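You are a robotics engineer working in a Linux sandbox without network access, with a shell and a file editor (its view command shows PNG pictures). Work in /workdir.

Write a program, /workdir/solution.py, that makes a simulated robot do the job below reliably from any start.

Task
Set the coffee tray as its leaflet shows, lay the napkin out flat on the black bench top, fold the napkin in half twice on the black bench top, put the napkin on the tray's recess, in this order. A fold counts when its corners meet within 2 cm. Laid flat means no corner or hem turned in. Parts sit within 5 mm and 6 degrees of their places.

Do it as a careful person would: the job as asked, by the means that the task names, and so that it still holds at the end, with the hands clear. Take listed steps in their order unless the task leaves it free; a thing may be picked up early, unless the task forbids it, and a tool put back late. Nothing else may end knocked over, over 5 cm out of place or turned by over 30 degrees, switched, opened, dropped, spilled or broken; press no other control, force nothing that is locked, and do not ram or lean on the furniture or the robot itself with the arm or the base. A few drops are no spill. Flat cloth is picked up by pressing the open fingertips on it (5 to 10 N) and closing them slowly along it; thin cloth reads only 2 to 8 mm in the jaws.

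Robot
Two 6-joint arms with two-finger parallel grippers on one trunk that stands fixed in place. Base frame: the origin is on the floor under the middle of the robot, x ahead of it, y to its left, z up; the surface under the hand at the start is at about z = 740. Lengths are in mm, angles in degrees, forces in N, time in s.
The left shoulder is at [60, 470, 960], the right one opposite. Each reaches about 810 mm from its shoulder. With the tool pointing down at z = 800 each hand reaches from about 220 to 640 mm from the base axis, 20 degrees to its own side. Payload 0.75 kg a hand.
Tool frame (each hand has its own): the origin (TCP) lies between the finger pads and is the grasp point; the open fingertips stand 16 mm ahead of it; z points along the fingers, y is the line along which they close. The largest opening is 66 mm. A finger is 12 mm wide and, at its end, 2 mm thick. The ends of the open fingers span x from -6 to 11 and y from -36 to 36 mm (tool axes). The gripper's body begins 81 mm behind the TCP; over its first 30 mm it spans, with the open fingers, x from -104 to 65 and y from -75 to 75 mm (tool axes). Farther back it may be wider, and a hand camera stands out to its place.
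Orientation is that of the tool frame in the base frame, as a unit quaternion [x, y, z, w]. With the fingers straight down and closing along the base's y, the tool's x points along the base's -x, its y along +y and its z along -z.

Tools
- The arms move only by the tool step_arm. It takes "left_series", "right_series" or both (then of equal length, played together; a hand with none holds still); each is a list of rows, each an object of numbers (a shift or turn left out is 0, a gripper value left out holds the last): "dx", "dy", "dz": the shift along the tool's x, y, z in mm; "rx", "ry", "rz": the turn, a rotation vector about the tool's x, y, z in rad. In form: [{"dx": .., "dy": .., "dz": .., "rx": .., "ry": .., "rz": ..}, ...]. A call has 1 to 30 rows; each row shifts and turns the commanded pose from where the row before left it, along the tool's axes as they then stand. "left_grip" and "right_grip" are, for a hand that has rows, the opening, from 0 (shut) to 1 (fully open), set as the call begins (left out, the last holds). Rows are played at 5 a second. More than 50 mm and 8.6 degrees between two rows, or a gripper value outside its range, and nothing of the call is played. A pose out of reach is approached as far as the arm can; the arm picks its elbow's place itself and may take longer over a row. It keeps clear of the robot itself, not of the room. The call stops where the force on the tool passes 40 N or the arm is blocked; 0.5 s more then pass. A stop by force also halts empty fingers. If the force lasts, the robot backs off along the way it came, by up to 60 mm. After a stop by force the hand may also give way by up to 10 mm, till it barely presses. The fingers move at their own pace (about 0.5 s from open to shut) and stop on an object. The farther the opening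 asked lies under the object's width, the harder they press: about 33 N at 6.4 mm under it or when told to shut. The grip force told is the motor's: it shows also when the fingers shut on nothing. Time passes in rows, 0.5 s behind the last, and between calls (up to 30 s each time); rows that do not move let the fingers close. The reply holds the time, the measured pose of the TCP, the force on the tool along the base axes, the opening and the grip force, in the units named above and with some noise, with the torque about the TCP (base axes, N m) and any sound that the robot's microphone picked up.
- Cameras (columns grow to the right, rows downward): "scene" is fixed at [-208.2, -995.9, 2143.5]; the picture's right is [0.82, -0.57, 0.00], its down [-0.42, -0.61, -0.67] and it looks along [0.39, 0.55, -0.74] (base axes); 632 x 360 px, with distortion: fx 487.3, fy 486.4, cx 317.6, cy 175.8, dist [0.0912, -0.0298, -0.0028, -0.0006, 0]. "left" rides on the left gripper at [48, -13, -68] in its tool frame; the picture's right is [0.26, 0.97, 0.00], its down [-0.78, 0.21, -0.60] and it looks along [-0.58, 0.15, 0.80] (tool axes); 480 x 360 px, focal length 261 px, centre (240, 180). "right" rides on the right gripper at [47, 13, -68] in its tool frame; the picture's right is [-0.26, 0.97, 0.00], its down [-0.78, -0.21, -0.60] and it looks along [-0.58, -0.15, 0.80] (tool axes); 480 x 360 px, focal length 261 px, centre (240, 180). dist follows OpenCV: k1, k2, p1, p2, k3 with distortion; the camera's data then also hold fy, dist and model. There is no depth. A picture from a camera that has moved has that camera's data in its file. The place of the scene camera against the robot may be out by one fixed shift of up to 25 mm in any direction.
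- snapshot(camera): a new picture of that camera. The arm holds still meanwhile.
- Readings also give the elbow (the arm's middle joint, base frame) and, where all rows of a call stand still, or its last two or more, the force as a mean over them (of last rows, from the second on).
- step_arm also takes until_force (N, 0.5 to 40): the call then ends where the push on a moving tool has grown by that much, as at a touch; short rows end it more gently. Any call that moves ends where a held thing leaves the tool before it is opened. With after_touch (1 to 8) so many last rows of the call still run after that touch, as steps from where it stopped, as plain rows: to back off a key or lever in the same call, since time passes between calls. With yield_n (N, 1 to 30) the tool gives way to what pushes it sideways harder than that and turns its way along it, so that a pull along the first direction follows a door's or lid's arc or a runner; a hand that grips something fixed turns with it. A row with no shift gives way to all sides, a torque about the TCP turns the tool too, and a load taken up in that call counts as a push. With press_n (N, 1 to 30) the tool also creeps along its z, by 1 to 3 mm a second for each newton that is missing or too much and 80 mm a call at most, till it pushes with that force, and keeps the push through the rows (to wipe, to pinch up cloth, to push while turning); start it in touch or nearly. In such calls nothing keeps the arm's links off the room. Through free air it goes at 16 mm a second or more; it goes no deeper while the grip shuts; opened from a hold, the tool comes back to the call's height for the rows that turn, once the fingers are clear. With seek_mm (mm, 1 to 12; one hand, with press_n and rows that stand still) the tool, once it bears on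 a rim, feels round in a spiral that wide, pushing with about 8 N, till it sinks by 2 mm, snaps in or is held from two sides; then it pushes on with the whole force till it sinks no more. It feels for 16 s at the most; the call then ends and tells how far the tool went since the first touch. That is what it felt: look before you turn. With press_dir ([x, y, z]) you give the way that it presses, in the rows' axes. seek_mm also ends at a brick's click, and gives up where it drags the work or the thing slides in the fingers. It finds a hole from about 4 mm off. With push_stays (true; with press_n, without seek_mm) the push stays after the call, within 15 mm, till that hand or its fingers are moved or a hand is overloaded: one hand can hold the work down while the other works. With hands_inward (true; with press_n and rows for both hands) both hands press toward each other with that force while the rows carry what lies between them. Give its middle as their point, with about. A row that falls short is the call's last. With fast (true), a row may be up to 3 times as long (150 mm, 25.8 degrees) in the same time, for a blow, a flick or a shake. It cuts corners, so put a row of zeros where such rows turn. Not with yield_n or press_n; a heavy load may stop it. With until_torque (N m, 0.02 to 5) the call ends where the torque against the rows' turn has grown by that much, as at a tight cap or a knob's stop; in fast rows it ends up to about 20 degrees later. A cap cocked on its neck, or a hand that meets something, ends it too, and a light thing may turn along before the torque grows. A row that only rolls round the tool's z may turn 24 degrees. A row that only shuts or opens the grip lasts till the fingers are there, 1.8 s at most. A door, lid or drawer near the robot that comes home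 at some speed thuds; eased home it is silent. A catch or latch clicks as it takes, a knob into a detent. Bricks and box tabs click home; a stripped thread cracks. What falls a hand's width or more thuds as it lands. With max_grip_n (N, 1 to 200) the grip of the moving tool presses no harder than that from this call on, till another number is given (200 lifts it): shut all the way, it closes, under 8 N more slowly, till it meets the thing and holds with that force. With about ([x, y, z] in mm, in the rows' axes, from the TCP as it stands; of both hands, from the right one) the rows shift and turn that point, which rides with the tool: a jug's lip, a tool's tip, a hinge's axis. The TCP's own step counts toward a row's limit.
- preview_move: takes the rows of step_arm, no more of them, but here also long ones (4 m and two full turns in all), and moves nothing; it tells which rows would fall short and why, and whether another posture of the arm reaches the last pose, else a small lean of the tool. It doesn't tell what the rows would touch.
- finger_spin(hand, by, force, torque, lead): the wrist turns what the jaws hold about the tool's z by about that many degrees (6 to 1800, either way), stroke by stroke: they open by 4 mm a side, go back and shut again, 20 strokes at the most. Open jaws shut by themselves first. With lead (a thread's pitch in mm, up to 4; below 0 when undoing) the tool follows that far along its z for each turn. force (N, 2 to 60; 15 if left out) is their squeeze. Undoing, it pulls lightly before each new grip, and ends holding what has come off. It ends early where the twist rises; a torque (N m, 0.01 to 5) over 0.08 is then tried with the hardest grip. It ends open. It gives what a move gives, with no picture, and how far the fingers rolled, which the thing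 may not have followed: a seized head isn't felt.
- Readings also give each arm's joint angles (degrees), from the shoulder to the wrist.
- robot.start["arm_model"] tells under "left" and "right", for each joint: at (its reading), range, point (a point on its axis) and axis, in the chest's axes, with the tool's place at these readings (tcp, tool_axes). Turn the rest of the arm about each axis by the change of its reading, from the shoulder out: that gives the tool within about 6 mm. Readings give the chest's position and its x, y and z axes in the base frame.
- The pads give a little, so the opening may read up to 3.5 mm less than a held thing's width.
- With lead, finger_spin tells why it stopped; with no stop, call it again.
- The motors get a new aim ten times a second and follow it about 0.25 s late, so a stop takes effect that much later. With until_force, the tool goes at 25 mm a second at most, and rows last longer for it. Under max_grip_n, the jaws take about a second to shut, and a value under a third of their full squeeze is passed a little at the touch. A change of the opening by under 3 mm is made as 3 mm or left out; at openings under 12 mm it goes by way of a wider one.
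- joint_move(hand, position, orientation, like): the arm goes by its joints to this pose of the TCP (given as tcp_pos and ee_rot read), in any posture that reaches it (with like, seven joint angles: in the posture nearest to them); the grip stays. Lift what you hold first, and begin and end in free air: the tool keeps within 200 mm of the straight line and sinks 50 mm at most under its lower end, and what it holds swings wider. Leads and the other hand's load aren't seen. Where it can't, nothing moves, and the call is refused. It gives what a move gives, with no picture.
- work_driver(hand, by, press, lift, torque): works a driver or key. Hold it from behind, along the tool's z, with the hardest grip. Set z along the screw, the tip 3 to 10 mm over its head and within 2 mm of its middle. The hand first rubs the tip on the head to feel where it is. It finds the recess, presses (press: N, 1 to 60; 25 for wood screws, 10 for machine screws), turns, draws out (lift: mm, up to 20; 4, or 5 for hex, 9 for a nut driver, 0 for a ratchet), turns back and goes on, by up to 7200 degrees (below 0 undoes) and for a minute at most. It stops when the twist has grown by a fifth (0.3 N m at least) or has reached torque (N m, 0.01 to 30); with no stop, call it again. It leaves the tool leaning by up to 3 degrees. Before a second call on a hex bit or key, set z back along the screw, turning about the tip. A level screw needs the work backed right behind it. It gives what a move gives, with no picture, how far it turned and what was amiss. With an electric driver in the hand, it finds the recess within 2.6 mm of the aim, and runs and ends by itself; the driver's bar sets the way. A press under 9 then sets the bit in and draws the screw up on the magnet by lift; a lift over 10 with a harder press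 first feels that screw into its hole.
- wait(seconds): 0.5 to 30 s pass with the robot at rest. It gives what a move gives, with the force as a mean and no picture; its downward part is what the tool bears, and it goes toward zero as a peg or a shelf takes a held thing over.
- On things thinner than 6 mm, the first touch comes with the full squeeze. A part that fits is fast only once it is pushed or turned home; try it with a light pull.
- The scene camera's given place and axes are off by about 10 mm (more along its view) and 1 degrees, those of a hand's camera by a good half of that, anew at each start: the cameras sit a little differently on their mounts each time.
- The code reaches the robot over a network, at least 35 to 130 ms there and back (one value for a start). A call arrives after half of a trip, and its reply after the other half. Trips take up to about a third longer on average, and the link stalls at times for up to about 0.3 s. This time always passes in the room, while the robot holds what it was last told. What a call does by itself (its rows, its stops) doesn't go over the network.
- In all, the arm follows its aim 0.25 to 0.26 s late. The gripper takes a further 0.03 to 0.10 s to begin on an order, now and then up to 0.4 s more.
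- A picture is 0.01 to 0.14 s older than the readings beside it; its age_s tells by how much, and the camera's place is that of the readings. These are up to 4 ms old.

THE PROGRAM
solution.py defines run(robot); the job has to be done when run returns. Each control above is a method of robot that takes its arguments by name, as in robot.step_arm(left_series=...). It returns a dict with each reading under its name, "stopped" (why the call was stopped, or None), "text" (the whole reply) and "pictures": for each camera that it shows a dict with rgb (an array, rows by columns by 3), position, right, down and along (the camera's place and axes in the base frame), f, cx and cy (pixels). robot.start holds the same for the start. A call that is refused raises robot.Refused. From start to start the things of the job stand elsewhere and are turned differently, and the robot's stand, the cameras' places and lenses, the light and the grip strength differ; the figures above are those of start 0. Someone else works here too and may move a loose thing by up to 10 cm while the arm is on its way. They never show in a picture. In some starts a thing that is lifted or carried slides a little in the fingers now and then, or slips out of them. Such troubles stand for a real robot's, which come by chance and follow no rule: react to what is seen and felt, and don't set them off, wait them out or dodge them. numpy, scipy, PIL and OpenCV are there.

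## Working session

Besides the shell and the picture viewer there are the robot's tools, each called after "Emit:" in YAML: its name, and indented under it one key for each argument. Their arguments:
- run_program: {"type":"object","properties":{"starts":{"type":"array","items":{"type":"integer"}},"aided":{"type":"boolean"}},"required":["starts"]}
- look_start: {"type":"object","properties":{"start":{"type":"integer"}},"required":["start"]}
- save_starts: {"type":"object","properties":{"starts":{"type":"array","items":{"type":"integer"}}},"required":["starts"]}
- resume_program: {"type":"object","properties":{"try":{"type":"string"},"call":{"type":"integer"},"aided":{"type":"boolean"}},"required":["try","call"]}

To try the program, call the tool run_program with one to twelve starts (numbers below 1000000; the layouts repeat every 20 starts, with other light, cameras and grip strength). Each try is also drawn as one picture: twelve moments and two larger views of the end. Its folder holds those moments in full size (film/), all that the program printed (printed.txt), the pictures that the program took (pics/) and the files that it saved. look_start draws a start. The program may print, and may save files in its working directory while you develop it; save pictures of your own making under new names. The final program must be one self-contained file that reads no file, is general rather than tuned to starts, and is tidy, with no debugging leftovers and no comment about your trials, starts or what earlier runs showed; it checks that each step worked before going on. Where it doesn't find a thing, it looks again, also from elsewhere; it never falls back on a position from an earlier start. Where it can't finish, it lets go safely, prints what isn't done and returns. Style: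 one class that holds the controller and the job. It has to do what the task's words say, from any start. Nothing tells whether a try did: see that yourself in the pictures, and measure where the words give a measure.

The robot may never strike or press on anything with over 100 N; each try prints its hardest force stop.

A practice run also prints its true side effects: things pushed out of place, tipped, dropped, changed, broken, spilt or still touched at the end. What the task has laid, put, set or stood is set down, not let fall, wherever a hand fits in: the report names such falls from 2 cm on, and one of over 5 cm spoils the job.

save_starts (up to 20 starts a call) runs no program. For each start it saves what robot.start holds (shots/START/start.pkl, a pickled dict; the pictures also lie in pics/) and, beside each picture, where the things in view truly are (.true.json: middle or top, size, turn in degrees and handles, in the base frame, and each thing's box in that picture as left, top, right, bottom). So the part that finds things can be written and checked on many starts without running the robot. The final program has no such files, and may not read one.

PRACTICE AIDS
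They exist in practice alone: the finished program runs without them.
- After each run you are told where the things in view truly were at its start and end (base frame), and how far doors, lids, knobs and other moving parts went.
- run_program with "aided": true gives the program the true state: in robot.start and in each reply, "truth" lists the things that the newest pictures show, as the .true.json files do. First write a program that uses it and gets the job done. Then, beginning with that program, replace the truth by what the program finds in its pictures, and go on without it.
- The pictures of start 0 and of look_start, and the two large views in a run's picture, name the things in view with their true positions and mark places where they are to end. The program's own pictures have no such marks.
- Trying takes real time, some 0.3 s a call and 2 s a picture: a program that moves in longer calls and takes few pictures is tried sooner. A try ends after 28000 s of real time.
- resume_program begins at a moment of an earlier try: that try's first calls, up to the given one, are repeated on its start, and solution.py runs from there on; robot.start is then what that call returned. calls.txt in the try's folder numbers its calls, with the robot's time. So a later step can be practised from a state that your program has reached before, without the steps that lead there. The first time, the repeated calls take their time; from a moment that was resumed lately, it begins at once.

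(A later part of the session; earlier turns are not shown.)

```bash
cd /workdir; cat src/42_parts_see.py src/45_parts_move.py src/80_dev.py exp/p3.py
```

```text
    # ---------------------------------------------------------------- seeing the parts

    @staticmethod
    def hues(view):
        """The picture as log(R/G), log(G/B) and log brightness, each counted from the black bench's."""
        if not hasattr(view, "hues"):
            red, green, blue = np.log(view.rgb + 8).transpose(2, 0, 1)
            hues = np.dstack([red - green, green - blue, (red + green + blue) / 3])
            grey = hues[(view.free > 0) & (np.abs(hues[..., 0]) < 0.13) & (hues[..., 1] < 0.08) & (hues[..., 2] < 4.9)]
            view.hues = hues - (np.median(grey, 0) if len(grey) > 3000 else np.float32([0.0, -0.07, 4.3]))
        return view.hues

    @staticmethod
    def likeness(hues, hue):
        """How well colours match a part's, from 0 to 1."""
        spread = np.array([0.07 + 0.4 * abs(hue[0]), 0.1 + 0.5 * abs(hue[1]), 0.6], np.float32)
        return np.exp(-0.5 * np.sum(((hues - np.float32(hue)) / spread) ** 2, -1))

    def rim_scores(self, name, views, grid):
        """How well a part's rim and colour show in the pictures, for its foot at each point of a 1 mm grid."""
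        spec = PARTS[name]
        offsets = self.level_grid((-32, -32), (33, 33), 0.0, 1.0)
        radii, angles = length(offsets), 2 * np.radians(bearing(offsets.T).T)
        ring = np.float32(sum(np.exp(-0.5 * ((radii - radius) / (0.6 + 0.1 * spec.bulge)) ** 2) for radius in spec.rim[1:]))
        patch = np.float32((radii >= spec.patch[0]) & (radii <= spec.patch[1]))
        layers = np.zeros((4,) + grid.shape[:2], np.float32)
        for view in views:
            points = grid + spec.rim[0] * UP
            seen = self.from_above(view, view.free, points) * np.clip((480 - length(points - view.eye)) / 150, 0, 1)
            hues = self.from_above(view, self.hues(view), points)
            dx, dy = np.gradient(hues, axis=(0, 1))
            power = np.sum(dx * dx + dy * dy, 2) + 0.03 ** 2
            layers += seen * np.array([np.sum(dx * dx - dy * dy, 2) / power, np.sum(2 * dx * dy, 2) / power,
                                       self.likeness(hues, spec.hue), np.ones_like(power)])

        def mean(layer, kernel, whole):
            total, seen = (cv2.filter2D(a, -1, np.float32(k), borderType=cv2.BORDER_CONSTANT)
                           for a, k in ((layer, kernel), (layers[3], whole)))
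            return total / (seen + 0.15 * whole.sum())

        return (mean(layers[0], ring * np.cos(angles), ring) + mean(layers[1], ring * np.sin(angles), ring),
                mean(layers[2], patch, patch))

    @staticmethod
    def rim_points(spec, pose, radius, eye, count=60):
        """Points of a part's rim, or of a rounded part's outline, as seen from `eye`; `pose` is foot and lean."""
        axes, ring = spin([pose[3], pose[4], 0.0]), direction(np.arange(count) * 360.0 / count)
        middle = pose[:3] + spec.rim[0] * axes[:, 2]
        sight = (middle - eye) @ axes
        rise = np.arctan(-spec.bulge / radius * (ring @ sight) / sight[2])[:, None]
        return middle + (radius * np.cos(rise) * ring + spec.bulge * np.sin(rise) * UP) @ axes.T

    def rim_strength(self, view, spec, pose, offsets, count=60):
        """Strength of the rim's edges around a part at radial offsets, and where they are in sight."""
        strength, seen = 0.0, True
        for radius in spec.rim[1:]:
            inner, outer = (self.project(view, self.rim_points(spec, pose, radius + k, view.eye, count)) for k in (0, 1))
            lines = inner[:, None] + offsets[:, None] * (outer - inner)[:, None]
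            slope = length(np.gradient(sample(self.hues(view), lines), offsets, axis=1))
            strength, seen = strength + np.sqrt(slope), seen & (sample(view.free, lines) > 0.99)
        return strength / len(spec.rim[1:]), seen

    def fit_rim(self, name, views, foot, doubt, reach=3.0, lean=(0.0, 0.0)):
        """Fits a part's foot and lean, each within its `doubt`, to the rim in the pictures."""
        spec, start = PARTS[name], np.r_[foot, lean]
        pose, radius = start.copy(), np.mean(spec.rim[1:])
        for reach in np.maximum(reach * np.array([1, 1, 0.6, 0.35, 0]), 1.3 + 0.06 * spec.bulge):
            rows, misses, shown = [], [], 0
            for view in views:
                offsets = np.arange(-reach - 0.5, reach + 0.6, 0.25)
                strength, seen = self.rim_strength(view, spec, pose, offsets)
                miss, found = self.peaks(strength, offsets, seen, 0.2)
                pixels, outer = (self.project(view, self.rim_points(spec, pose, radius + k, view.eye)) for k in (0, 1))
                normals = (np.roll(pixels, 1, 0) - np.roll(pixels, -1, 0))[:, ::-1] * [-1, 1]
                moved = [self.project(view, self.rim_points(spec, pose + 0.01 * e, radius, view.eye)) for e in np.eye(5)]
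                slopes = np.sum((np.array(moved) - pixels) * normals, 2) / (0.01 * np.sum((outer - pixels) * normals, 1))
                rows.append(slopes.T[found])
                misses.append(miss[found])
                shown += seen[:, len(offsets) // 2].sum()
            step, _, left = self.robust_fit(np.vstack(rows), np.concatenate(misses), max(0.6, reach / 3),
                                            np.diag(1 / np.square(doubt)), start - pose)
            pose += step
        share = np.sum(np.abs(left) < 0.45 + 0.04 * spec.bulge) / max(shown, 20)
        return Record(name=name, foot=pose[:3], lean=pose[3:], yaw=None, share=share, shown=shown)

    def find_yaw(self, part, views):
        """Bearing of the jug's spout, the cup's handle or a lobe of the pumpkin; None if it does not show."""
        spec, pose, axes = PARTS[part.name], np.r_[part.foot, part.lean], spin([*part.lean, 0.0])
        angles = np.arange(360.0)
        score, weight = np.zeros(360), np.full(360, 1e-3)

        def ring(view, radius, height, aside=0.0):
            points = radius * direction(angles) + aside * direction(angles + 90) + height * UP
            pixels = self.project(view, part.foot + points @ axes.T)
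            return sample(self.hues(view), pixels), sample(view.free, pixels)

        for view in views:
            if part.name == "jug":
                offsets = np.arange(-2, 9, 0.25)
                strength, seen = self.rim_strength(view, spec, pose, offsets, 360)
                for aside in range(-44, 45, 2):
                    out = int(round(4 * (2 + 5.5 * max(0, 1 - abs(aside) / 42) ** 1.5)))
                    score += np.roll((strength[:, out] - strength[:, 8]) * seen[:, out], -aside)
                    weight += np.roll(seen[:, out], -aside)
            elif part.name == "cup":
                for radius, height in ((31, 43), (35, 43), (39, 40), (41, 34)):
                    rings = [ring(view, radius, height, aside) for aside in (-7, -2, 0, 2, 7)]
                    seen = np.prod([free for _, free in rings], 0)
                    score += seen * sum(k * hues[:, 0] for k, (hues, _) in zip((1.5, -1, -1, -1, 1.5), rings))
                    weight += seen
            else:
                offsets = np.arange(-3.5, 3.6, 0.25)
                strength, seen = self.rim_strength(view, spec, pose, offsets, 360)
                miss, found = self.peaks(strength, offsets, seen, 0.2)
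                scallops = found * (miss - ndimage.median_filter(miss, 37, mode="wrap"))
                score += np.clip(scallops, -1, 1) @ np.cos(10 * np.radians(angles[:, None] - angles))
                weight += found.sum()
        score = ndimage.gaussian_filter1d(score / (weight + 0.1 * weight.max()), 2, mode="wrap")
        part.yaw_score = score.max() #DEV
        return wrap(float(score.argmax())) if score.max() > {"jug": 0.025, "cup": 0.12, "pumpkin": 0.0}[part.name] else None

    def measure(self, name, views, foot, reach=3.0):
        """An upright part near `foot` with its place and turn as the pictures show them; None if it is not there."""
        spec = PARTS[name]
        grid = self.level_grid(foot[:2] - 40 - reach, foot[:2] + 41 + reach, foot[2], 1.0)
        ring, colour = self.rim_scores(name, views, grid)
        best = np.unravel_index(np.where(length(grid - foot) < reach, ring + colour, 0).argmax(), ring.shape)
        part = self.fit_rim(name, views, grid[best], [3, 3, 0.1, 0.1, 0.1])
        if spec.yaw is not None:
            part.yaw = self.find_yaw(part, views)
        self.log("measure", name, len(views), "%.2f+%.2f" % (ring[best], colour[best]), "share %.2f/%d" % (part.share, part.shown), (part.foot - foot)[:2], part.yaw) #DEV
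        return part if ring[best] > 0.2 and colour[best] > 0.25 and part.share > 0.25 else None

    def survey_parts(self, aside=0.0):
        """Finds the parts that stand on the bench; `aside` turns the views, for a look from elsewhere."""
        places = [self.on_tray([u, v, RIM_Z], self.bench) for u, v in ((-130, -215), (0, -215), (130, -210), (240, -160))]
        views = [self.look_down("right", place, 290, bearing(place - self.shoulder("right")) + aside) for place in places]
        self.parts = {name: part for name, part in self.parts.items() if part.foot[2] > BENCH_Z + 3}
        grid = self.on_tray(self.level_grid(*PARTS_AREA, BENCH_Z, 1.0), self.bench)
        vacant = (np.abs(self.to_tray(grid)[..., :2]) > TRAY_HALF + 12).any(-1)
        scores = {name: sum(self.rim_scores(name, views, grid)) for name in PARTS if name not in self.parts}
        while scores:
            name = max(scores, key=lambda name: (scores[name] * vacant).max())
            foot = grid[np.unravel_index((scores.pop(name) * vacant).argmax(), vacant.shape)]
            part = self.measure(name, views, foot)
            if part:
                self.parts[name] = part
                vacant &= length(grid - part.foot) > PARTS[name].radius + 16

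    # ---------------------------------------------------------------- moving the parts

    @staticmethod
    def grip_pose(part, heading, tilt):
        """Tool pose that holds a part."""
        _, height, depth = PARTS[part.name].grip
        axes = tool_axes(heading, tilt)
        return part.foot + height * UP - axes @ (TIP - depth * UP), axes

    @staticmethod
    def open_gap(name):
        return min(OPENING, PARTS[name].grip[0] + 14)

    def hold_costs(self, hand, part, gap, turned=0.0):
        """How awkward it is to hold a part at each heading (plus `turned`) and tilt; infinite where it cannot be."""
        spec, costs = PARTS[part.name], np.full((len(HEADINGS), len(TILTS)), np.inf)
        outward = bearing(part.foot - self.shoulder(hand))
        for (i, heading), (k, tilt) in itertools.product(enumerate(HEADINGS + turned), enumerate(TILTS)):
            position, axes = self.grip_pose(part, heading, tilt)
            if spec.lug and abs(wrap(heading - part.yaw, 180)) > 42:
                continue
            if self.reaches(hand, position, axes, 4) and self.reaches(hand, position + 70 * UP, axes, 3):
                room = self.clearance(position, axes, gap, (part.name, spec.on), part.foot[2] > BENCH_Z + 3)
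                stretch = max(0.0, 45 - self.joints_for(hand, position, axes)[2])
                if room > 3:
                    costs[i, k] = 0.3 * abs(tilt) + 0.08 * abs(wrap(heading - outward)) + 0.5 * stretch + 60 / room
        return costs

    def route(self, hand, part, goal, heading, turned, tilt):
        """The lowest way, as tool poses, that takes a part upright from where it stands to over its goal."""
        hull = self.part_hull(part) - part.foot
        hull = np.vstack([hull, hull * [0.5, 0.5, 1]])
        count = int(max(length(goal.foot - part.foot) / 20, abs(turned) / 6)) + 1
        for lift in range(24, 100, 12):
            poses, z = [], max(part.foot[2], goal.foot[2]) + lift
            for share in np.linspace(0, 1, count + 1):
                foot = at_height(part.foot + share * (goal.foot - part.foot), z)
                poses.append(self.grip_pose(Record(name=part.name, foot=foot), heading + share * turned, tilt))
                if not self.reaches(hand, *poses[-1], 2):
                    return None
                if min(self.clearance(*poses[-1], PARTS[part.name].grip[0], (part.name,)),
                       self.room_around(foot + hull @ turn("z", share * turned).T, (part.name,))) < 12:
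                    break
            else:
                joints = [self.joints_for(hand, *pose) for pose in poses]
                return poses if np.abs(np.diff(joints, axis=0)).max() < 30 else None
        return None

    def plan_move(self, hand, part, goal):
        """The best hold and route by which one hand moves a part to a goal, or None; the goal's yaw may be open."""
        spec = PARTS[part.name]
        wanted = 0.0 if goal.yaw is None or part.yaw is None else wrap(goal.yaw - part.yaw, spec.period)
        period = spec.period if goal.yaw is not None and part.yaw is not None else HEADINGS[1] - HEADINGS[0]
        taking = self.hold_costs(hand, part, self.open_gap(part.name))
        options = []
        for turned in wanted + period * np.arange(-(270 // period) - 1, 270 // period + 2):
            if not options or (spec.lug and goal.yaw is None):
                there = Record(name=part.name, foot=goal.foot, yaw=spec.lug and part.yaw + turned)
                leaving, first = self.hold_costs(hand, there, spec.grip[0] + 10, turned), turned
            costs = taking + np.roll(leaving, -round((turned - first) / (HEADINGS[1] - HEADINGS[0])), 0) + 0.02 * abs(turned)
            options += [(costs[i, k], HEADINGS[i], turned, TILTS[k]) for i, k in np.argwhere(np.isfinite(costs))] or [None]
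        for cost, heading, turned, tilt in sorted(filter(None, options))[:80]:
            poses = self.route(hand, part, goal, heading, turned, tilt)
            if poses:
                return Record(hand=hand, heading=heading, turned=turned, tilt=tilt, poses=poses, cost=cost)
        return None

    def place_of(self, name):
        """A part as it is to stand on the tray."""
        spec = PARTS[name]
        foot = self.parts[spec.on].foot if spec.on else self.on_tray([*SEATS[name][:2], 0.0])
        return Record(name=name, foot=at_height(foot, spec.foot), lean=np.zeros(2),
                      yaw=None if spec.yaw is None else spec.yaw + self.estimate[TRAY_POSE][2])

    def holds_part(self, hand, name):
        return abs(self.gap[hand] + 1 - PARTS[name].grip[0]) < 4.5

    def pick(self, part, plan):
        """Looks at a part once more from just over it, and grips it; gives it as it stood, or None."""
        hand, gap = plan.hand, self.open_gap(part.name)
        position, axes = self.grip_pose(part, plan.heading, plan.tilt)
        above = (PARTS[part.name].height - PARTS[part.name].grip[1] + 25) * UP
        self.swing_to(hand, position + above + 35 * UP, axes, gap=OPENING)
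        self.line_to(hand, position + above, axes, rest=3)
        seen = self.measure(part.name, [self.snap(hand)], part.foot, 7.0)
        if seen is None:
            self.line_to(hand, position + above + 40 * UP, axes)
            return None
        if seen.yaw is None or part.yaw is None or abs(wrap(seen.yaw - part.yaw, PARTS[part.name].period)) > 12:
            seen.yaw = part.yaw
        self.parts[part.name] = seen
        position, axes = self.grip_pose(seen, plan.heading, plan.tilt)
        self.line_to(hand, position + above - 12 * UP, axes, gap=gap, rest=3)
        self.settle(hand, position + above - 12 * UP, axes, TIP, within=(1.5, 4, 1.5), tries=3)
        self.line_to(hand, position + 1 * UP, axes, step=6, rest=3)
        self.settle(hand, position, axes, TIP, within=(1.5, 1.2, 1.5), tries=3)
        self.log("at", self.tip(hand) - position - axes @ TIP, len(self.trace)); self.trace = [] #DEV
        grasp = self.pose(hand)
        self.set_gap(hand, 0, max_grip_n=GRIP)
        self.set_gap(hand, 0)
        self.log("gripped", self.gap[hand], self.reply[hand + "_gripper_force"], self.pose(hand)[0] - grasp[0]) #DEV
        if not self.holds_part(hand, part.name):
            self.release(hand, gap)
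            return None
        position, axes = self.pose(hand)
        foot = (seen.foot - position) @ axes
        return Record(name=part.name, foot=foot * [1, 0, 1], axes=axes.T @ turn("z", seen.yaw or 0.0), turned=seen.yaw is not None)

    def release(self, hand, gap):
        """Opens the fingers and lifts them straight off."""
        self.set_gap(hand, gap)
        position, axes = self.pose(hand)
        self.line_to(hand, position + 60 * UP, axes, step=15, rest=3)

    def held_part(self, hand, hold, view):
        """Corrects how a part sits in the fingers from a picture; tells whether it shows there."""
        position, axes = view.tool
        up = axes @ hold.axes[:, 2]
        part = self.fit_rim(hold.name, [view], position + axes @ hold.foot, [4, 4, 2, 4, 4] if not PARTS[hold.name].bulge
                            else [4, 4, 0.5, 0.1, 0.1], 4.0, np.degrees([-up[1], up[0]]))
        yaw = bearing(axes @ hold.axes[:, 0])
        seen = self.find_yaw(part, [view]) if hold.turned else None
        change = 0.0 if seen is None else wrap(seen - yaw, PARTS[hold.name].period)
        self.log("in hand", hold.name, "%.2f/%d" % (part.share, part.shown), (part.foot - position) @ axes - hold.foot, part.lean - np.degrees([-up[1], up[0]]), round(change, 1)) #DEV
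        if part.share > 0.3:
            hold.foot = (part.foot - position) @ axes
            hold.axes = axes.T @ spin([*part.lean, 0.0]) @ turn("z", yaw + change * (abs(change) < 15))
        return part

    def set_down(self, hand, hold, goal, entry):
        """Lowers a held part onto its goal; `entry` is the height at which its foot meets the seat's edge."""
        now = self.pose(hand)[1] @ hold.axes
        yaw = bearing(now[:, 0])
        if goal.yaw is not None and hold.turned:
            yaw += wrap(goal.yaw - yaw, PARTS[hold.name].period)
        axes = turn("z", yaw) @ hold.axes.T
        position = goal.foot - axes @ hold.foot
        over = position + (entry - goal.foot[2] + 4) * UP
        self.line_to(hand, over + UP, axes, step=8, rest=3)
        self.settle(hand, over, axes, hold.foot, within=(0.8, 2.5, 1.2))
        foot = lambda: self.pose(hand)[0] + self.pose(hand)[1] @ hold.foot - goal.foot #DEV
        self.log("over", foot(), len(self.trace)); self.trace = [] #DEV
        self.line_to(hand, position - 1.5 * UP, axes, step=2.5, rest=4)
        self.log("down", foot(), self.reply[hand + "_ft_force"]) #DEV
        self.note(self.robot.step_arm(**{hand + "_series": [{}] * 3}, press_n=6, seek_mm=4, press_dir=(-axes[2]).tolist()))
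        self.command[hand] = self.reading[hand]
        self.adrift.add(hand)
        self.log("seek", foot(), self.reply[hand + "_ft_force"], self.reply["stopped"], {k: v for k, v in self.reply.items() if not k.startswith(("left", "right", "chest", "text", "pict", "truth", "stopped", "time"))}) #DEV

    def move_part(self, part, goal, plan):
        """Carries out a planned move; tells whether the part was let go at its goal."""
        hand, spec = plan.hand, PARTS[part.name]
        self.log("MOVE", part.name, hand, plan.heading, plan.tilt, round(plan.turned), "lift", round(plan.poses[0][0][2] - self.grip_pose(part, 0, plan.tilt)[0][2]), "cost", round(plan.cost)) #DEV
        hold = self.pick(part, plan)
        if hold is None:
            return False
        del self.parts[part.name]
        path = self.straight(hand, self.pose(hand), plan.poses[0], 12) + [self.joints_for(hand, *pose) for pose in plan.poses[1:]]
        entry = max(PLATE_Z, goal.foot[2] + 5) if spec.on is None else goal.foot[2] + 10
        over = self.grip_pose(Record(name=part.name, foot=at_height(goal.foot, entry + 18)), plan.heading + plan.turned, plan.tilt)
        self.follow({hand: path + self.straight(hand, plan.poses[-1], over, 12)}, rest=3)
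        if not self.holds_part(hand, part.name):
            self.log("LOST", self.gap) #DEV
            return False
        view = self.snap(hand)
        self.parts[part.name] = self.held_part(hand, hold, view)
        self.parts[part.name].yaw = bearing(view.tool[1] @ hold.axes[:, 0])
        before = self.estimate[TRAY_POSE]
        ok = self.calibrate(view, drift=1.0) #DEV
        self.log("tray", ok, getattr(view, "fit", None), self.estimate[TRAY_POSE] - before) #DEV
        goal = self.place_of(part.name)
        self.set_down(hand, hold, goal, entry)
        self.release(hand, min(OPENING, spec.grip[0] + 10))
        self.parts[part.name] = goal
        return True
    def log(self, *a): #DEV
        print("%6.1f #%d" % (self.reply.get("time_s", 0), getattr(self.robot, "n", 0)), *a, file=open("log.txt", "a")) #DEV
    def peek(self, tag, camera="scene"): #DEV
        r = self.robot.snapshot(camera=camera) #DEV
        cv2.imwrite("peek_%03d_%s.png" % (self.robot.n, tag), np.asarray(r["pictures"][camera]["rgb"])[..., ::-1]) #DEV
        for t in r.get("truth") or []: #DEV
            if t["name"] == "napkin": self.log("TRUTH", tag, np.array(t["own_corners"]).astype(int).tolist(), t["lies_open"], t["top_z"]) #DEV
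    def mark(self, tag, **extra): #DEV
        save(self, self.robot, tag, **extra) #DEV
    def draw(self, tag, outline, corners=(), marks=()): #DEV
        im, grid = self.picture #DEV
        im = np.where(im[..., 1:2] > 0, self.mosaic[..., ::-1] * 1.3, 0).clip(0, 255).astype(np.uint8).copy() #DEV
        px = lambda p: tuple(int(round(v)) for v in (self.to_tray(p) - self.to_tray(grid[0, 0]))[1::-1]) #DEV
        for p, s in zip(outline.points[::3], outline.sighted[::3]) if outline else (): cv2.circle(im, px(p), 0, (0, 255, 0) if s else (255, 0, 255)) #DEV
        for k in corners: #DEV
            cv2.line(im, px(k.tip), px(k.tip + 22 * k.inward), (255, 255, 0)) #DEV
            cv2.putText(im, "%d %d/%d" % (k.angle, *k.runs), px(k.tip), 0, 0.45, (255, 255, 255)) #DEV
        for p in marks: cv2.circle(im, px(p), 3, (255, 0, 0), -1) #DEV
        cv2.imwrite("map_%03d_%s.png" % (self.robot.n, tag), im) #DEV
    def truth(self, name="napkin"): #DEV
        return next((t for t in self.reply.get("truth") or [] if name in t["name"]), None) #DEV
    def tell(self, tag, origin=(0, 0, 0)): #DEV
        t = self.truth() #DEV
        if t: self.log("TRUTH", tag, (np.array(t["own_corners"]) - origin).astype(int).tolist(), t["lies_open"], t["top_z"]) #DEV
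LONG=dict(glass='small water glass',dish='brass candle dish',pumpkin='mini pumpkin',pot='red sugar pot',jug='little cream jug',saucer='little saucer',cup='green coffee cup',lid='wooden sugar lid',candle='night light candle')
def run(robot):
    robot=Rec(robot); J=CoffeeTrayJob(robot)
    J.locate_tray(); J.calibrate_arm('right'); J.survey_parts(); J.mark('survey')
    for n in PARTS:
        if n not in J.parts: J.log('MISSING',n); continue
        t=time.time(); goal=J.place_of(n); plan=J.plan_move('right',J.parts[n],goal); J.log('plan time',round(time.time()-t,1))
        if not plan: J.log('NO PLAN',n); continue
        if J.move_part(J.parts[n],goal,plan):
            J.set_gap('right',66); v=J.snap('right'); g=J.parts[n]; p=J.fit_rim(n,[v],g.foot,[3,3,.3,8,8]); J.log('CHECK',n,p.foot-g.foot,p.lean,round(p.share,2),J.find_yaw(p,[v]) if g.yaw is not None else '',J.truth(LONG[n]) and [J.truth(LONG[n])[k] for k in('centre','yaw','tilt','foot_top_z')])
        J.mark(n)
    J.look_down('right',J.on_tray([90,0,760]),260); J.peek('end','right'); J.park('right')
```

```bash
cd /workdir; cat src/50_napkin.py src/60_cloth.py src/65_spread.py exp/common.py exp/flat0.py
```

```text
    # ---------------------------------------------------------------- seeing the napkin

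    def on_bench(self, u, v, height=0.0):
        """A point over the bench, counted from the near right corner of its free part."""
        return self.on_tray([BENCH_FREE[0, 0] + u, BENCH_FREE[0, 1] + v, BENCH_Z + height], self.bench)

    def napkin_view(self, view):
        """Takes the other hand and all that stands on the tray out of a picture's mask."""
        view.free = self.tray_free(view)
        other = next(name for name in SIDE if name != view.camera)
        position, axes = self.pose(other)
        for piece in self.finger_pieces(self.gap[other]) + [box_corners(*box) for box in BODY_BOXES]:
            self.blank(view, view.free, position + piece @ axes.T)
        return view

    def napkin_outline(self, views, reach_over=90.0, pitch=1.0):
        """Where the napkin covers the bench: its outline, running anticlockwise, and which of it is in sight."""
        grid = self.on_tray(self.level_grid(BENCH_FREE[0] - [40, reach_over], BENCH_FREE[1] + [0, 40], BENCH_Z + 1, pitch), self.bench)
        orange = np.full(grid.shape[:2], np.inf)
        self.mosaic = np.zeros(grid.shape) #DEV
        for view in views:
            beside = np.ones_like(view.free)
            self.blank(view, beside, self.on_tray(box_corners([*-TRAY_HALF, BENCH_Z], [*TRAY_HALF, RIM_Z])))
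            seen, beside = (self.from_above(view, mask, grid) > 0.99 for mask in (view.free, beside))
            tint = self.from_above(view, np.log((view.rgb[..., 0] + 8) / (view.rgb[..., 1] + 8)), grid)
            if (seen & beside).any():
                bench = np.clip(np.percentile(tint[seen & beside], 15) + 0.02, -0.15, 0.1) + 0.28 * ~beside
                self.mosaic = np.where((seen & (tint - bench < orange + 0.1))[..., None], self.from_above(view, view.rgb, grid), self.mosaic) #DEV
                orange = np.where(seen, np.minimum(orange, tint - bench), orange)
        seen = np.isfinite(orange)
        cloth = ndimage.binary_opening(seen & (orange > 0.22), iterations=1)
        contours = cv2.findContours(cloth.astype(np.uint8), cv2.RETR_EXTERNAL, cv2.CHAIN_APPROX_NONE)[0]
        contour = max(contours, key=cv2.contourArea, default=None)
        self.picture = np.dstack([cloth, seen, np.clip(np.where(seen, orange, 0), 0, 1)]) * 255.0, grid #DEV
        if contour is None or cv2.contourArea(contour) * pitch ** 2 < 300:
            return None
        columns, rows = contour[:, 0].T
        points = ndimage.gaussian_filter1d(grid[rows, columns], 1.5, axis=0, mode="wrap")
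        sighted = ndimage.binary_erosion(seen, iterations=3)[rows, columns]
        run = np.r_[0.0, np.cumsum(length(np.roll(points, -1, 0) - points))]
        even = np.arange(0, run[-1], 1.0)
        points = np.stack([np.interp(even, run[:-1], column) for column in points.T], 1)
        sighted = np.interp(even, run[:-1], sighted) > 0.99
        area = np.cross(points, np.roll(points, -1, 0))[:, 2].sum() / 2
        order = slice(None, None, 1 if area > 0 else -1)
        return Record(points=points[order], sighted=sighted[order], area=abs(area))

    @staticmethod
    def napkin_corners(outline, reach=45):
        """The outline's corners, each with its tip, angle, inward direction and the straight runs beside it."""
        points, count = outline.points, len(outline.points)
        before, after = (unit(np.roll(points, k, 0) - points) for k in (20, -20))
        bend = np.degrees(np.arctan2(np.cross(after, before)[:, 2], np.sum(before * after, 1))) % 360
        corners = []
        for index in np.flatnonzero((bend == ndimage.minimum_filter1d(bend, 31, mode="wrap")) & (bend < 140)):
            if not outline.sighted[(index + np.arange(-25, 26)) % count].all():
                continue
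            sides, runs = [], []
            for way in (1, -1):
                side = points[(index + way * np.arange(5, min(300, count // 2))) % count]
                near = side[:reach - 5]
                along = np.linalg.svd(near - near.mean(0), full_matrices=False)[2][0]
                along *= np.sign(along @ (near[-1] - near[0]))
                astray = length(np.cross(side - near.mean(0), along)) > 4.0 + 0.07 * np.arange(len(side))
                sides.append((near.mean(0), along))
                runs.append(5 + int(astray.argmax() if astray.any() else len(side)))
            (a, along_a), (b, along_b) = sides
            angle = np.degrees(np.arccos(np.clip(along_a @ along_b, -1, 1)))
            meet = a + along_a * np.cross(b - a, along_b)[2] / max(np.cross(along_a, along_b)[2], 0.1)
            tip = meet if length(meet - points[index]) < 6 else points[index]
            corners.append(Record(tip=at_height(tip, BENCH_Z), angle=angle, inward=unit(along_a + along_b), runs=runs,
                                  sides=(along_a, along_b), blunt=length(meet - points[index]), index=index))
        return corners

    # ---------------------------------------------------------------- handling cloth

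    def tip(self, hand):
        position, axes = self.pose(hand)
        return position + axes @ TIP

    def leaning(self, hand, tip, heading):
        """Tool pose with the fingertips at or near `tip`, leaning no more than the arm's reach asks for."""
        outward = bearing(tip - self.shoulder(hand))
        steepest = min(45.0 + 0.5 * max(tip[2] - BENCH_Z, 0), 95.0)
        roll = np.clip(outward - heading, -162, 162)
        for short in np.arange(0.0, 300.0, 4.0):
            near = tip - short * direction(outward)
            for lean in sorted(np.arange(-40.0, steepest), key=abs) if short == 0 else np.arange(steepest, 20, -4):
                axes = tool_axes(outward, lean) @ turn("z", roll)
                q = self.joints_for(hand, near - axes @ TIP, axes)
                if q[1] < JOINT_HIGH[1] - 3 and 32 < q[2] < 150 and 16 < q[4] < 112:
                    return near - axes @ TIP, axes
        return tip - axes @ TIP, axes

    def carry(self, ways, step=30.0, **options):
        """Leads the fingertips of one hand or both along waypoints, each given as (point, heading)."""
        marks = {hand: np.array([np.r_[self.tip(hand), self.heading[hand]]] + [np.r_[p, h] for p, h in way])
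                 for hand, way in ways.items()}
        moves = np.array([np.diff(m, axis=0) for m in marks.values()])
        counts = np.maximum(length(moves[..., :3]) / step, np.abs(moves[..., 3]) / 7.0).max(0)
        times = np.concatenate([k + np.arange(1, n + 1) / n for k, n in enumerate(np.ceil(counts + 1e-6))])
        paths = {}
        for hand, m in marks.items():
            samples = np.stack([np.interp(times, np.arange(len(m)), column) for column in m.T], 1)
            first = self.pose(hand)[1]
            rest = spin_vector(self.leaning(hand, m[0, :3], m[0, 3])[1].T @ first)
            paths[hand] = []
            for t, row in zip(times, samples):
                position, axes = self.leaning(hand, row[:3], row[3])
                tip, axes = position + axes @ TIP, axes @ spin(rest * max(0.0, 1 - t))
                paths[hand].append(self.joints_for(hand, tip - axes @ TIP, axes))
            self.heading[hand] = m[-1, 3]
        return self.follow(paths, **options)

    def pinch_pose(self, hand, point, heading):
        """Heading and tool orientation, with level jaws, that reach a point on the bench; near the given heading."""
        outward = bearing(point - self.shoulder(hand))
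        best = None
        for change in range(-90, 91, 6):
            way = outward + wrap(heading + change - outward)
            for tilt in sorted(range(-45, 46, 3), key=abs):
                axes = tool_axes(way, tilt)
                if all(self.reaches(hand, point + [0, 0, z] - axes @ TIP, axes, 3) for z in (0, 30)):
                    cost = abs(tilt) + 0.5 * abs(change)
                    if (best is None or cost < best[0]) and self.clearance(point - axes @ TIP, axes, 46) > 5:
                        best = cost, way, axes
                    break
        return best and best[1:]

    def pinch(self, hand, point, heading, gap=36.0, press=6.0):
        """Presses the open fingertips on the cloth and closes them slowly; tells whether they hold it.

        The pleat that they raise runs along `heading`.
        """
        pose = self.pinch_pose(hand, point, heading)
        if pose is None:
            return False
        self.heading[hand], axes = pose
        at = point - axes @ TIP
        self.swing_to(hand, at + [0, 0, 50] - 35 * axes[:, 2], axes, gap=gap)
        self.line_to(hand, at + [0, 0, 14], axes)
        self.settle(hand, at + [0, 0, 12], axes, TIP, within=(2.0, 6, 1), tries=3)
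        self.line_to(hand, at + [0, 0, 3], axes)
        self.bear_down(hand, press, point[2] + 2)
        say = lambda tag: self.log(tag, hand, self.gap[hand], self.tip(hand) - point, self.reply[hand + "_ft_force"], round(heading), round(self.heading[hand]), round(np.degrees(np.arccos(-axes[2, 2])))) #DEV
        say("press") #DEV
        self.set_gap(hand, 0, max_grip_n=7)
        self.set_gap(hand, 0, max_grip_n=200)
        say("firm") #DEV
        return self.holds_cloth(hand)

    def holds_cloth(self, hand):
        return 0.7 < self.gap[hand] < 15

    def let_go(self, hand, gap=36.0):
        """Opens the fingers and draws them off the cloth."""
        self.set_gap(hand, gap)
        position, axes = self.pose(hand)
        self.line_to(hand, position + [0, 0, 50] - 30 * axes[:, 2])

    # ---------------------------------------------------------------- spreading the napkin

    def survey_napkin(self):
        """The napkin's outline, seen from high above by the left hand."""
        views = [self.napkin_view(self.look_down("left", self.on_bench(215, 190), 470, way)) for way in (-50, 25)]
        return self.napkin_outline(views)

    @staticmethod
    def corner_flaw(corner):
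        """How unlike a true corner of the napkin a corner of its outline is."""
        return abs(corner.angle - 88) + 3 * corner.blunt + 0.5 * max(0, 60 - min(corner.runs))

    def corners_seen(self, hand, place, distance=260):
        """Looks at a place and gives the corners of the napkin's outline in that picture."""
        target = place - 0.1 * distance * unit(at_height(place - self.shoulder(hand), 0))
        outline = self.napkin_outline([self.napkin_view(self.look_down(hand, target, distance))])
        corners = self.napkin_corners(outline) if outline else []
        self.draw("near", outline, corners, [place]) #DEV
        return corners

    @staticmethod
    def hold_point(corner, beside=0.0, deeper=0.0):
        """Where both fingers land on the cloth at a corner, or that far beside it along its longer hem."""
        depth = np.clip(23 / np.tan(np.radians(corner.angle / 2)), 24, 42) + deeper
        return corner.tip + depth * corner.inward + beside * corner.sides[int(corner.runs[1] > corner.runs[0] - 20)]

    def take_corner(self, hand, place, within=30.0, beside=0.0):
        """Looks for the napkin's corner at a place and pinches it."""
        for attempt in range(3):
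            corners = [c for c in self.corners_seen(hand, place, 260 + 50 * attempt) if length(c.tip - place) < within]
            if corners:
                corner = min(corners, key=lambda c: length(c.tip - place))
                place, point = corner.tip, self.hold_point(corner, beside, 4.0 * attempt)
                if self.pinch(hand, point, bearing(corner.inward), 36 + 4 * attempt, 6 + attempt):
                    return True
                self.let_go(hand)
        return False

    def trail_out(self):
        """Lays the napkin, hanging from the left hand, so that the right one can take its lowest corner."""
        far = length((self.on_bench(0, 0) - self.shoulder("right"))[:2])
        wanted = self.on_bench(40, np.clip(690 - far, 50, 90))
        foot, end = self.on_bench(45, 115), self.on_bench(340, 280, 12)
        for _ in range(4):
            along = unit(at_height(end - foot, 0))
            way = bearing(along) - 180
            stroke = [foot - 80 * along + 385 * UP, foot + 15 * along + 330 * UP, foot + 345 * along + 12 * UP]
            start = self.tip("left")
            rise = [(start + 60 * UP, self.heading["left"]), (at_height(0.5 * (start + stroke[0]), stroke[0][2]), way)]
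            self.carry({"left": rise + [(point, way) for point in stroke]})
            self.tell("kite") #DEV
            if not self.holds_cloth("left"):
                return None
            corners = self.corners_seen("right", foot + 30 * along, 360)
            corner = max(corners, key=lambda c: length(c.tip - self.tip("left")) - 0.3 * c.angle, default=None)
            if corner is None or length(corner.tip - self.tip("left")) < 240:
                foot = foot + 40 * direction(60.0)
                continue
            if self.pinch_pose("right", self.hold_point(corner), bearing(corner.inward)):
                return corner
            self.park("right")
            foot = foot + wanted - corner.tip
        return None

    def stretch(self, middle, way, spacing):
        """Draws the hands apart until the cloth between them is taut; gives their distance then."""
        for spacing in np.arange(spacing, 400.0, 20.0):
            self.carry({hand: [(middle - side * spacing / 2 * direction(way), way + 90 * side - 90)]
                        for hand, side in SIDE.items()})
            apart = length(self.tip("left") - self.tip("right"))
            self.log("stretch", spacing, round(apart), self.gap) #DEV
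            if apart < spacing - 12:
                break
        return apart - 8

    def lay_doubled(self):
        """Lays the napkin, stretched between the hands, so that the corner next to the right hand's shows."""
        left, right = self.tip("left"), self.tip("right")
        self.carry({hand: [(self.tip(hand) + 80 * UP, self.heading[hand])] for hand in SIDE})
        spacing = self.stretch(self.on_bench(130, 190, 280), 75.0, length(left - right) - 10)
        places = ((self.on_bench(-25, 55, 262), 88.0), (self.on_bench(35, 50, 205), 80.0), (self.on_bench(165, 42, 14), 55.0))
        self.carry({"right": [(point, way) for point, way in places],
                    "left": [(point + spacing * direction(way), way - 180) for point, way in places]})
        self.tell("half") #DEV

    def spread_once(self, corner):
        """Works from any hold to two neighbouring corners, and lays the napkin down by these."""
        if not self.take_corner("left", corner.tip, beside=60):
            return
        corner = self.trail_out()
        if corner is None or not self.take_corner("right", corner.tip):
            return
        self.lay_doubled()
        self.let_go("left")
        if not self.holds_cloth("right"):
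            return
        outline, held = self.survey_napkin(), at_height(self.tip("right"), BENCH_Z)
        corners = self.napkin_corners(outline) if outline else []
        self.draw("half", outline, corners); self.mark("half") #DEV
        corners = [c for c in corners if abs(length(c.tip - held) - 265) < 50 and self.corner_flaw(c) < 50]
        if corners and self.take_corner("left", max(corners, key=lambda c: bearing(c.tip - held)).tip):
            self.mark("two") #DEV
            self.lay_flat()

    def lay_flat(self, spacing=240.0):
        """Lays the napkin, held by two neighbouring corners, toward the robot."""
        left, right = self.tip("left"), self.tip("right")
        line, across = unit(at_height(left - right, 0)), direction(90.0)
        stroke = [self.on_bench(u, 175, z) for u, z in ((355, 292), (290, 255), (25, 4))]
        middle = at_height(0.5 * (left + right), stroke[0][2] + 30)
        ways = {}
        for hand, side in SIDE.items():
            ways[hand] = [(middle - side * spacing / 2 * line, self.heading[hand])]
            ways[hand] += [(point - side * spacing / 2 * across, 45.0 * side) for point in stroke]
        self.carry({hand: way[:2] for hand, way in ways.items()})
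        self.tell("hang"); self.log(self.tip("left"), self.tip("right")); self.peek("hang") #DEV
        self.carry({hand: way[2:] for hand, way in ways.items()})
        self.log("laid", self.gap, self.tip("left"), self.tip("right")) #DEV
        self.mark("laid") #DEV
        for hand in SIDE:
            self.bear_down(hand, 3.0, BENCH_Z + 2)
            self.let_go(hand)
class X:
    def __init__(s,J,robot): s.J=J; s.robot=robot; s.ty=round((J.estimate[35]+72)/100)*100-72
    def W(s,p):
        "truth -> calibrated world"
        return s.J.on_tray(np.array(p,float)-[460,s.ty,0])
    def C(s):
        C=s.W(s.J.truth()['own_corners']); C[:,2]=740; return C
    def look(s,tag):
        J=s.J; o=J.survey_napkin(); K=J.napkin_corners(o); J.draw(tag,o,K); J.tell(tag); J.log('area',round(o.area/290**2,3)); return o
    def stroke(s,h,a,b,force,z=2,gap=0,heading=None):
        J=s.J; hd,R=J.pinch_pose(h,(a+b)/2,bearing(b-a)+90 if heading is None else heading); J.heading[h]=hd
        J.swing_to(h,a+[0,0,60]-R@TIP,R,gap=gap); J.line_to(h,a+[0,0,z+1]-R@TIP,R)
        if force: J.bear_down(h,force,742)
        else: J.settle(h,a+[0,0,z]-R@TIP,R,TIP,within=(3,1,2),tries=4)
        q0=J.joints(h); lead=J.give(h,q0,-force*UP); path=J.straight(h,J.pose(h),(b+[0,0,z]-R@TIP,R),12)
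        J.follow({h:[q+lead for q in path]}); J.log('stroke end',J.tip(h)-b,J.reply[h+'_ft_force'])
        J.line_to(h,J.pose(h)[0]+[0,0,70])
    def anchor(s,h,p,force=6):
        J=s.J; hd,R=J.pinch_pose(h,p,bearing(p-J.shoulder(h))); J.heading[h]=hd
        J.swing_to(h,p+[0,0,60]-R@TIP,R,gap=30); J.line_to(h,p+[0,0,3]-R@TIP,R); J.bear_down(h,force,742)
    def lay(s,spacing,hr,hl,v=175):
        J=s.J; left,right=J.tip('left'),J.tip('right'); line=unit(at_height(left-right,0)); across=direction(90.)
        stroke=[J.on_bench(u,v,z) for u,z in ((355,295),(290,260),(35,4))]; H={'left':hl,'right':hr}
        mid=at_height(.5*(left+right)+[80,0,0],stroke[0][2]+30)
        ways={h:[(mid-sd*spacing/2*line,H[h])]+[(p-sd*spacing/2*across,H[h]) for p in stroke] for h,sd in SIDE.items()}
        J.carry({h:w[:2] for h,w in ways.items()}); J.tell('hang'); J.log(J.gap,length(J.tip('left')-J.tip('right'))); J.peek('hang')
        J.carry({h:w[2:] for h,w in ways.items()})
        for h in SIDE: J.bear_down(h,3.,742); J.let_go(h)
        J.park('right')
def run(robot):
    robot=Rec(robot); J=CoffeeTrayJob(robot)
    J.locate_tray()
    for h in SIDE: J.calibrate_arm(h); J.park(h)
    J.mark('cal')
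    o=J.survey_napkin(); K=J.napkin_corners(o); J.draw('start',o,K); J.tell('start')
    J.spread_once(max([k for k in K if k.angle<118],key=lambda k:k.tip[1]))
    for h in SIDE:
        if J.gap[h]<20: J.let_go(h)
    J.park('right')
    o=J.survey_napkin(); K=J.napkin_corners(o); J.draw('end',o,K); J.tell('end'); J.mark('flat')
```

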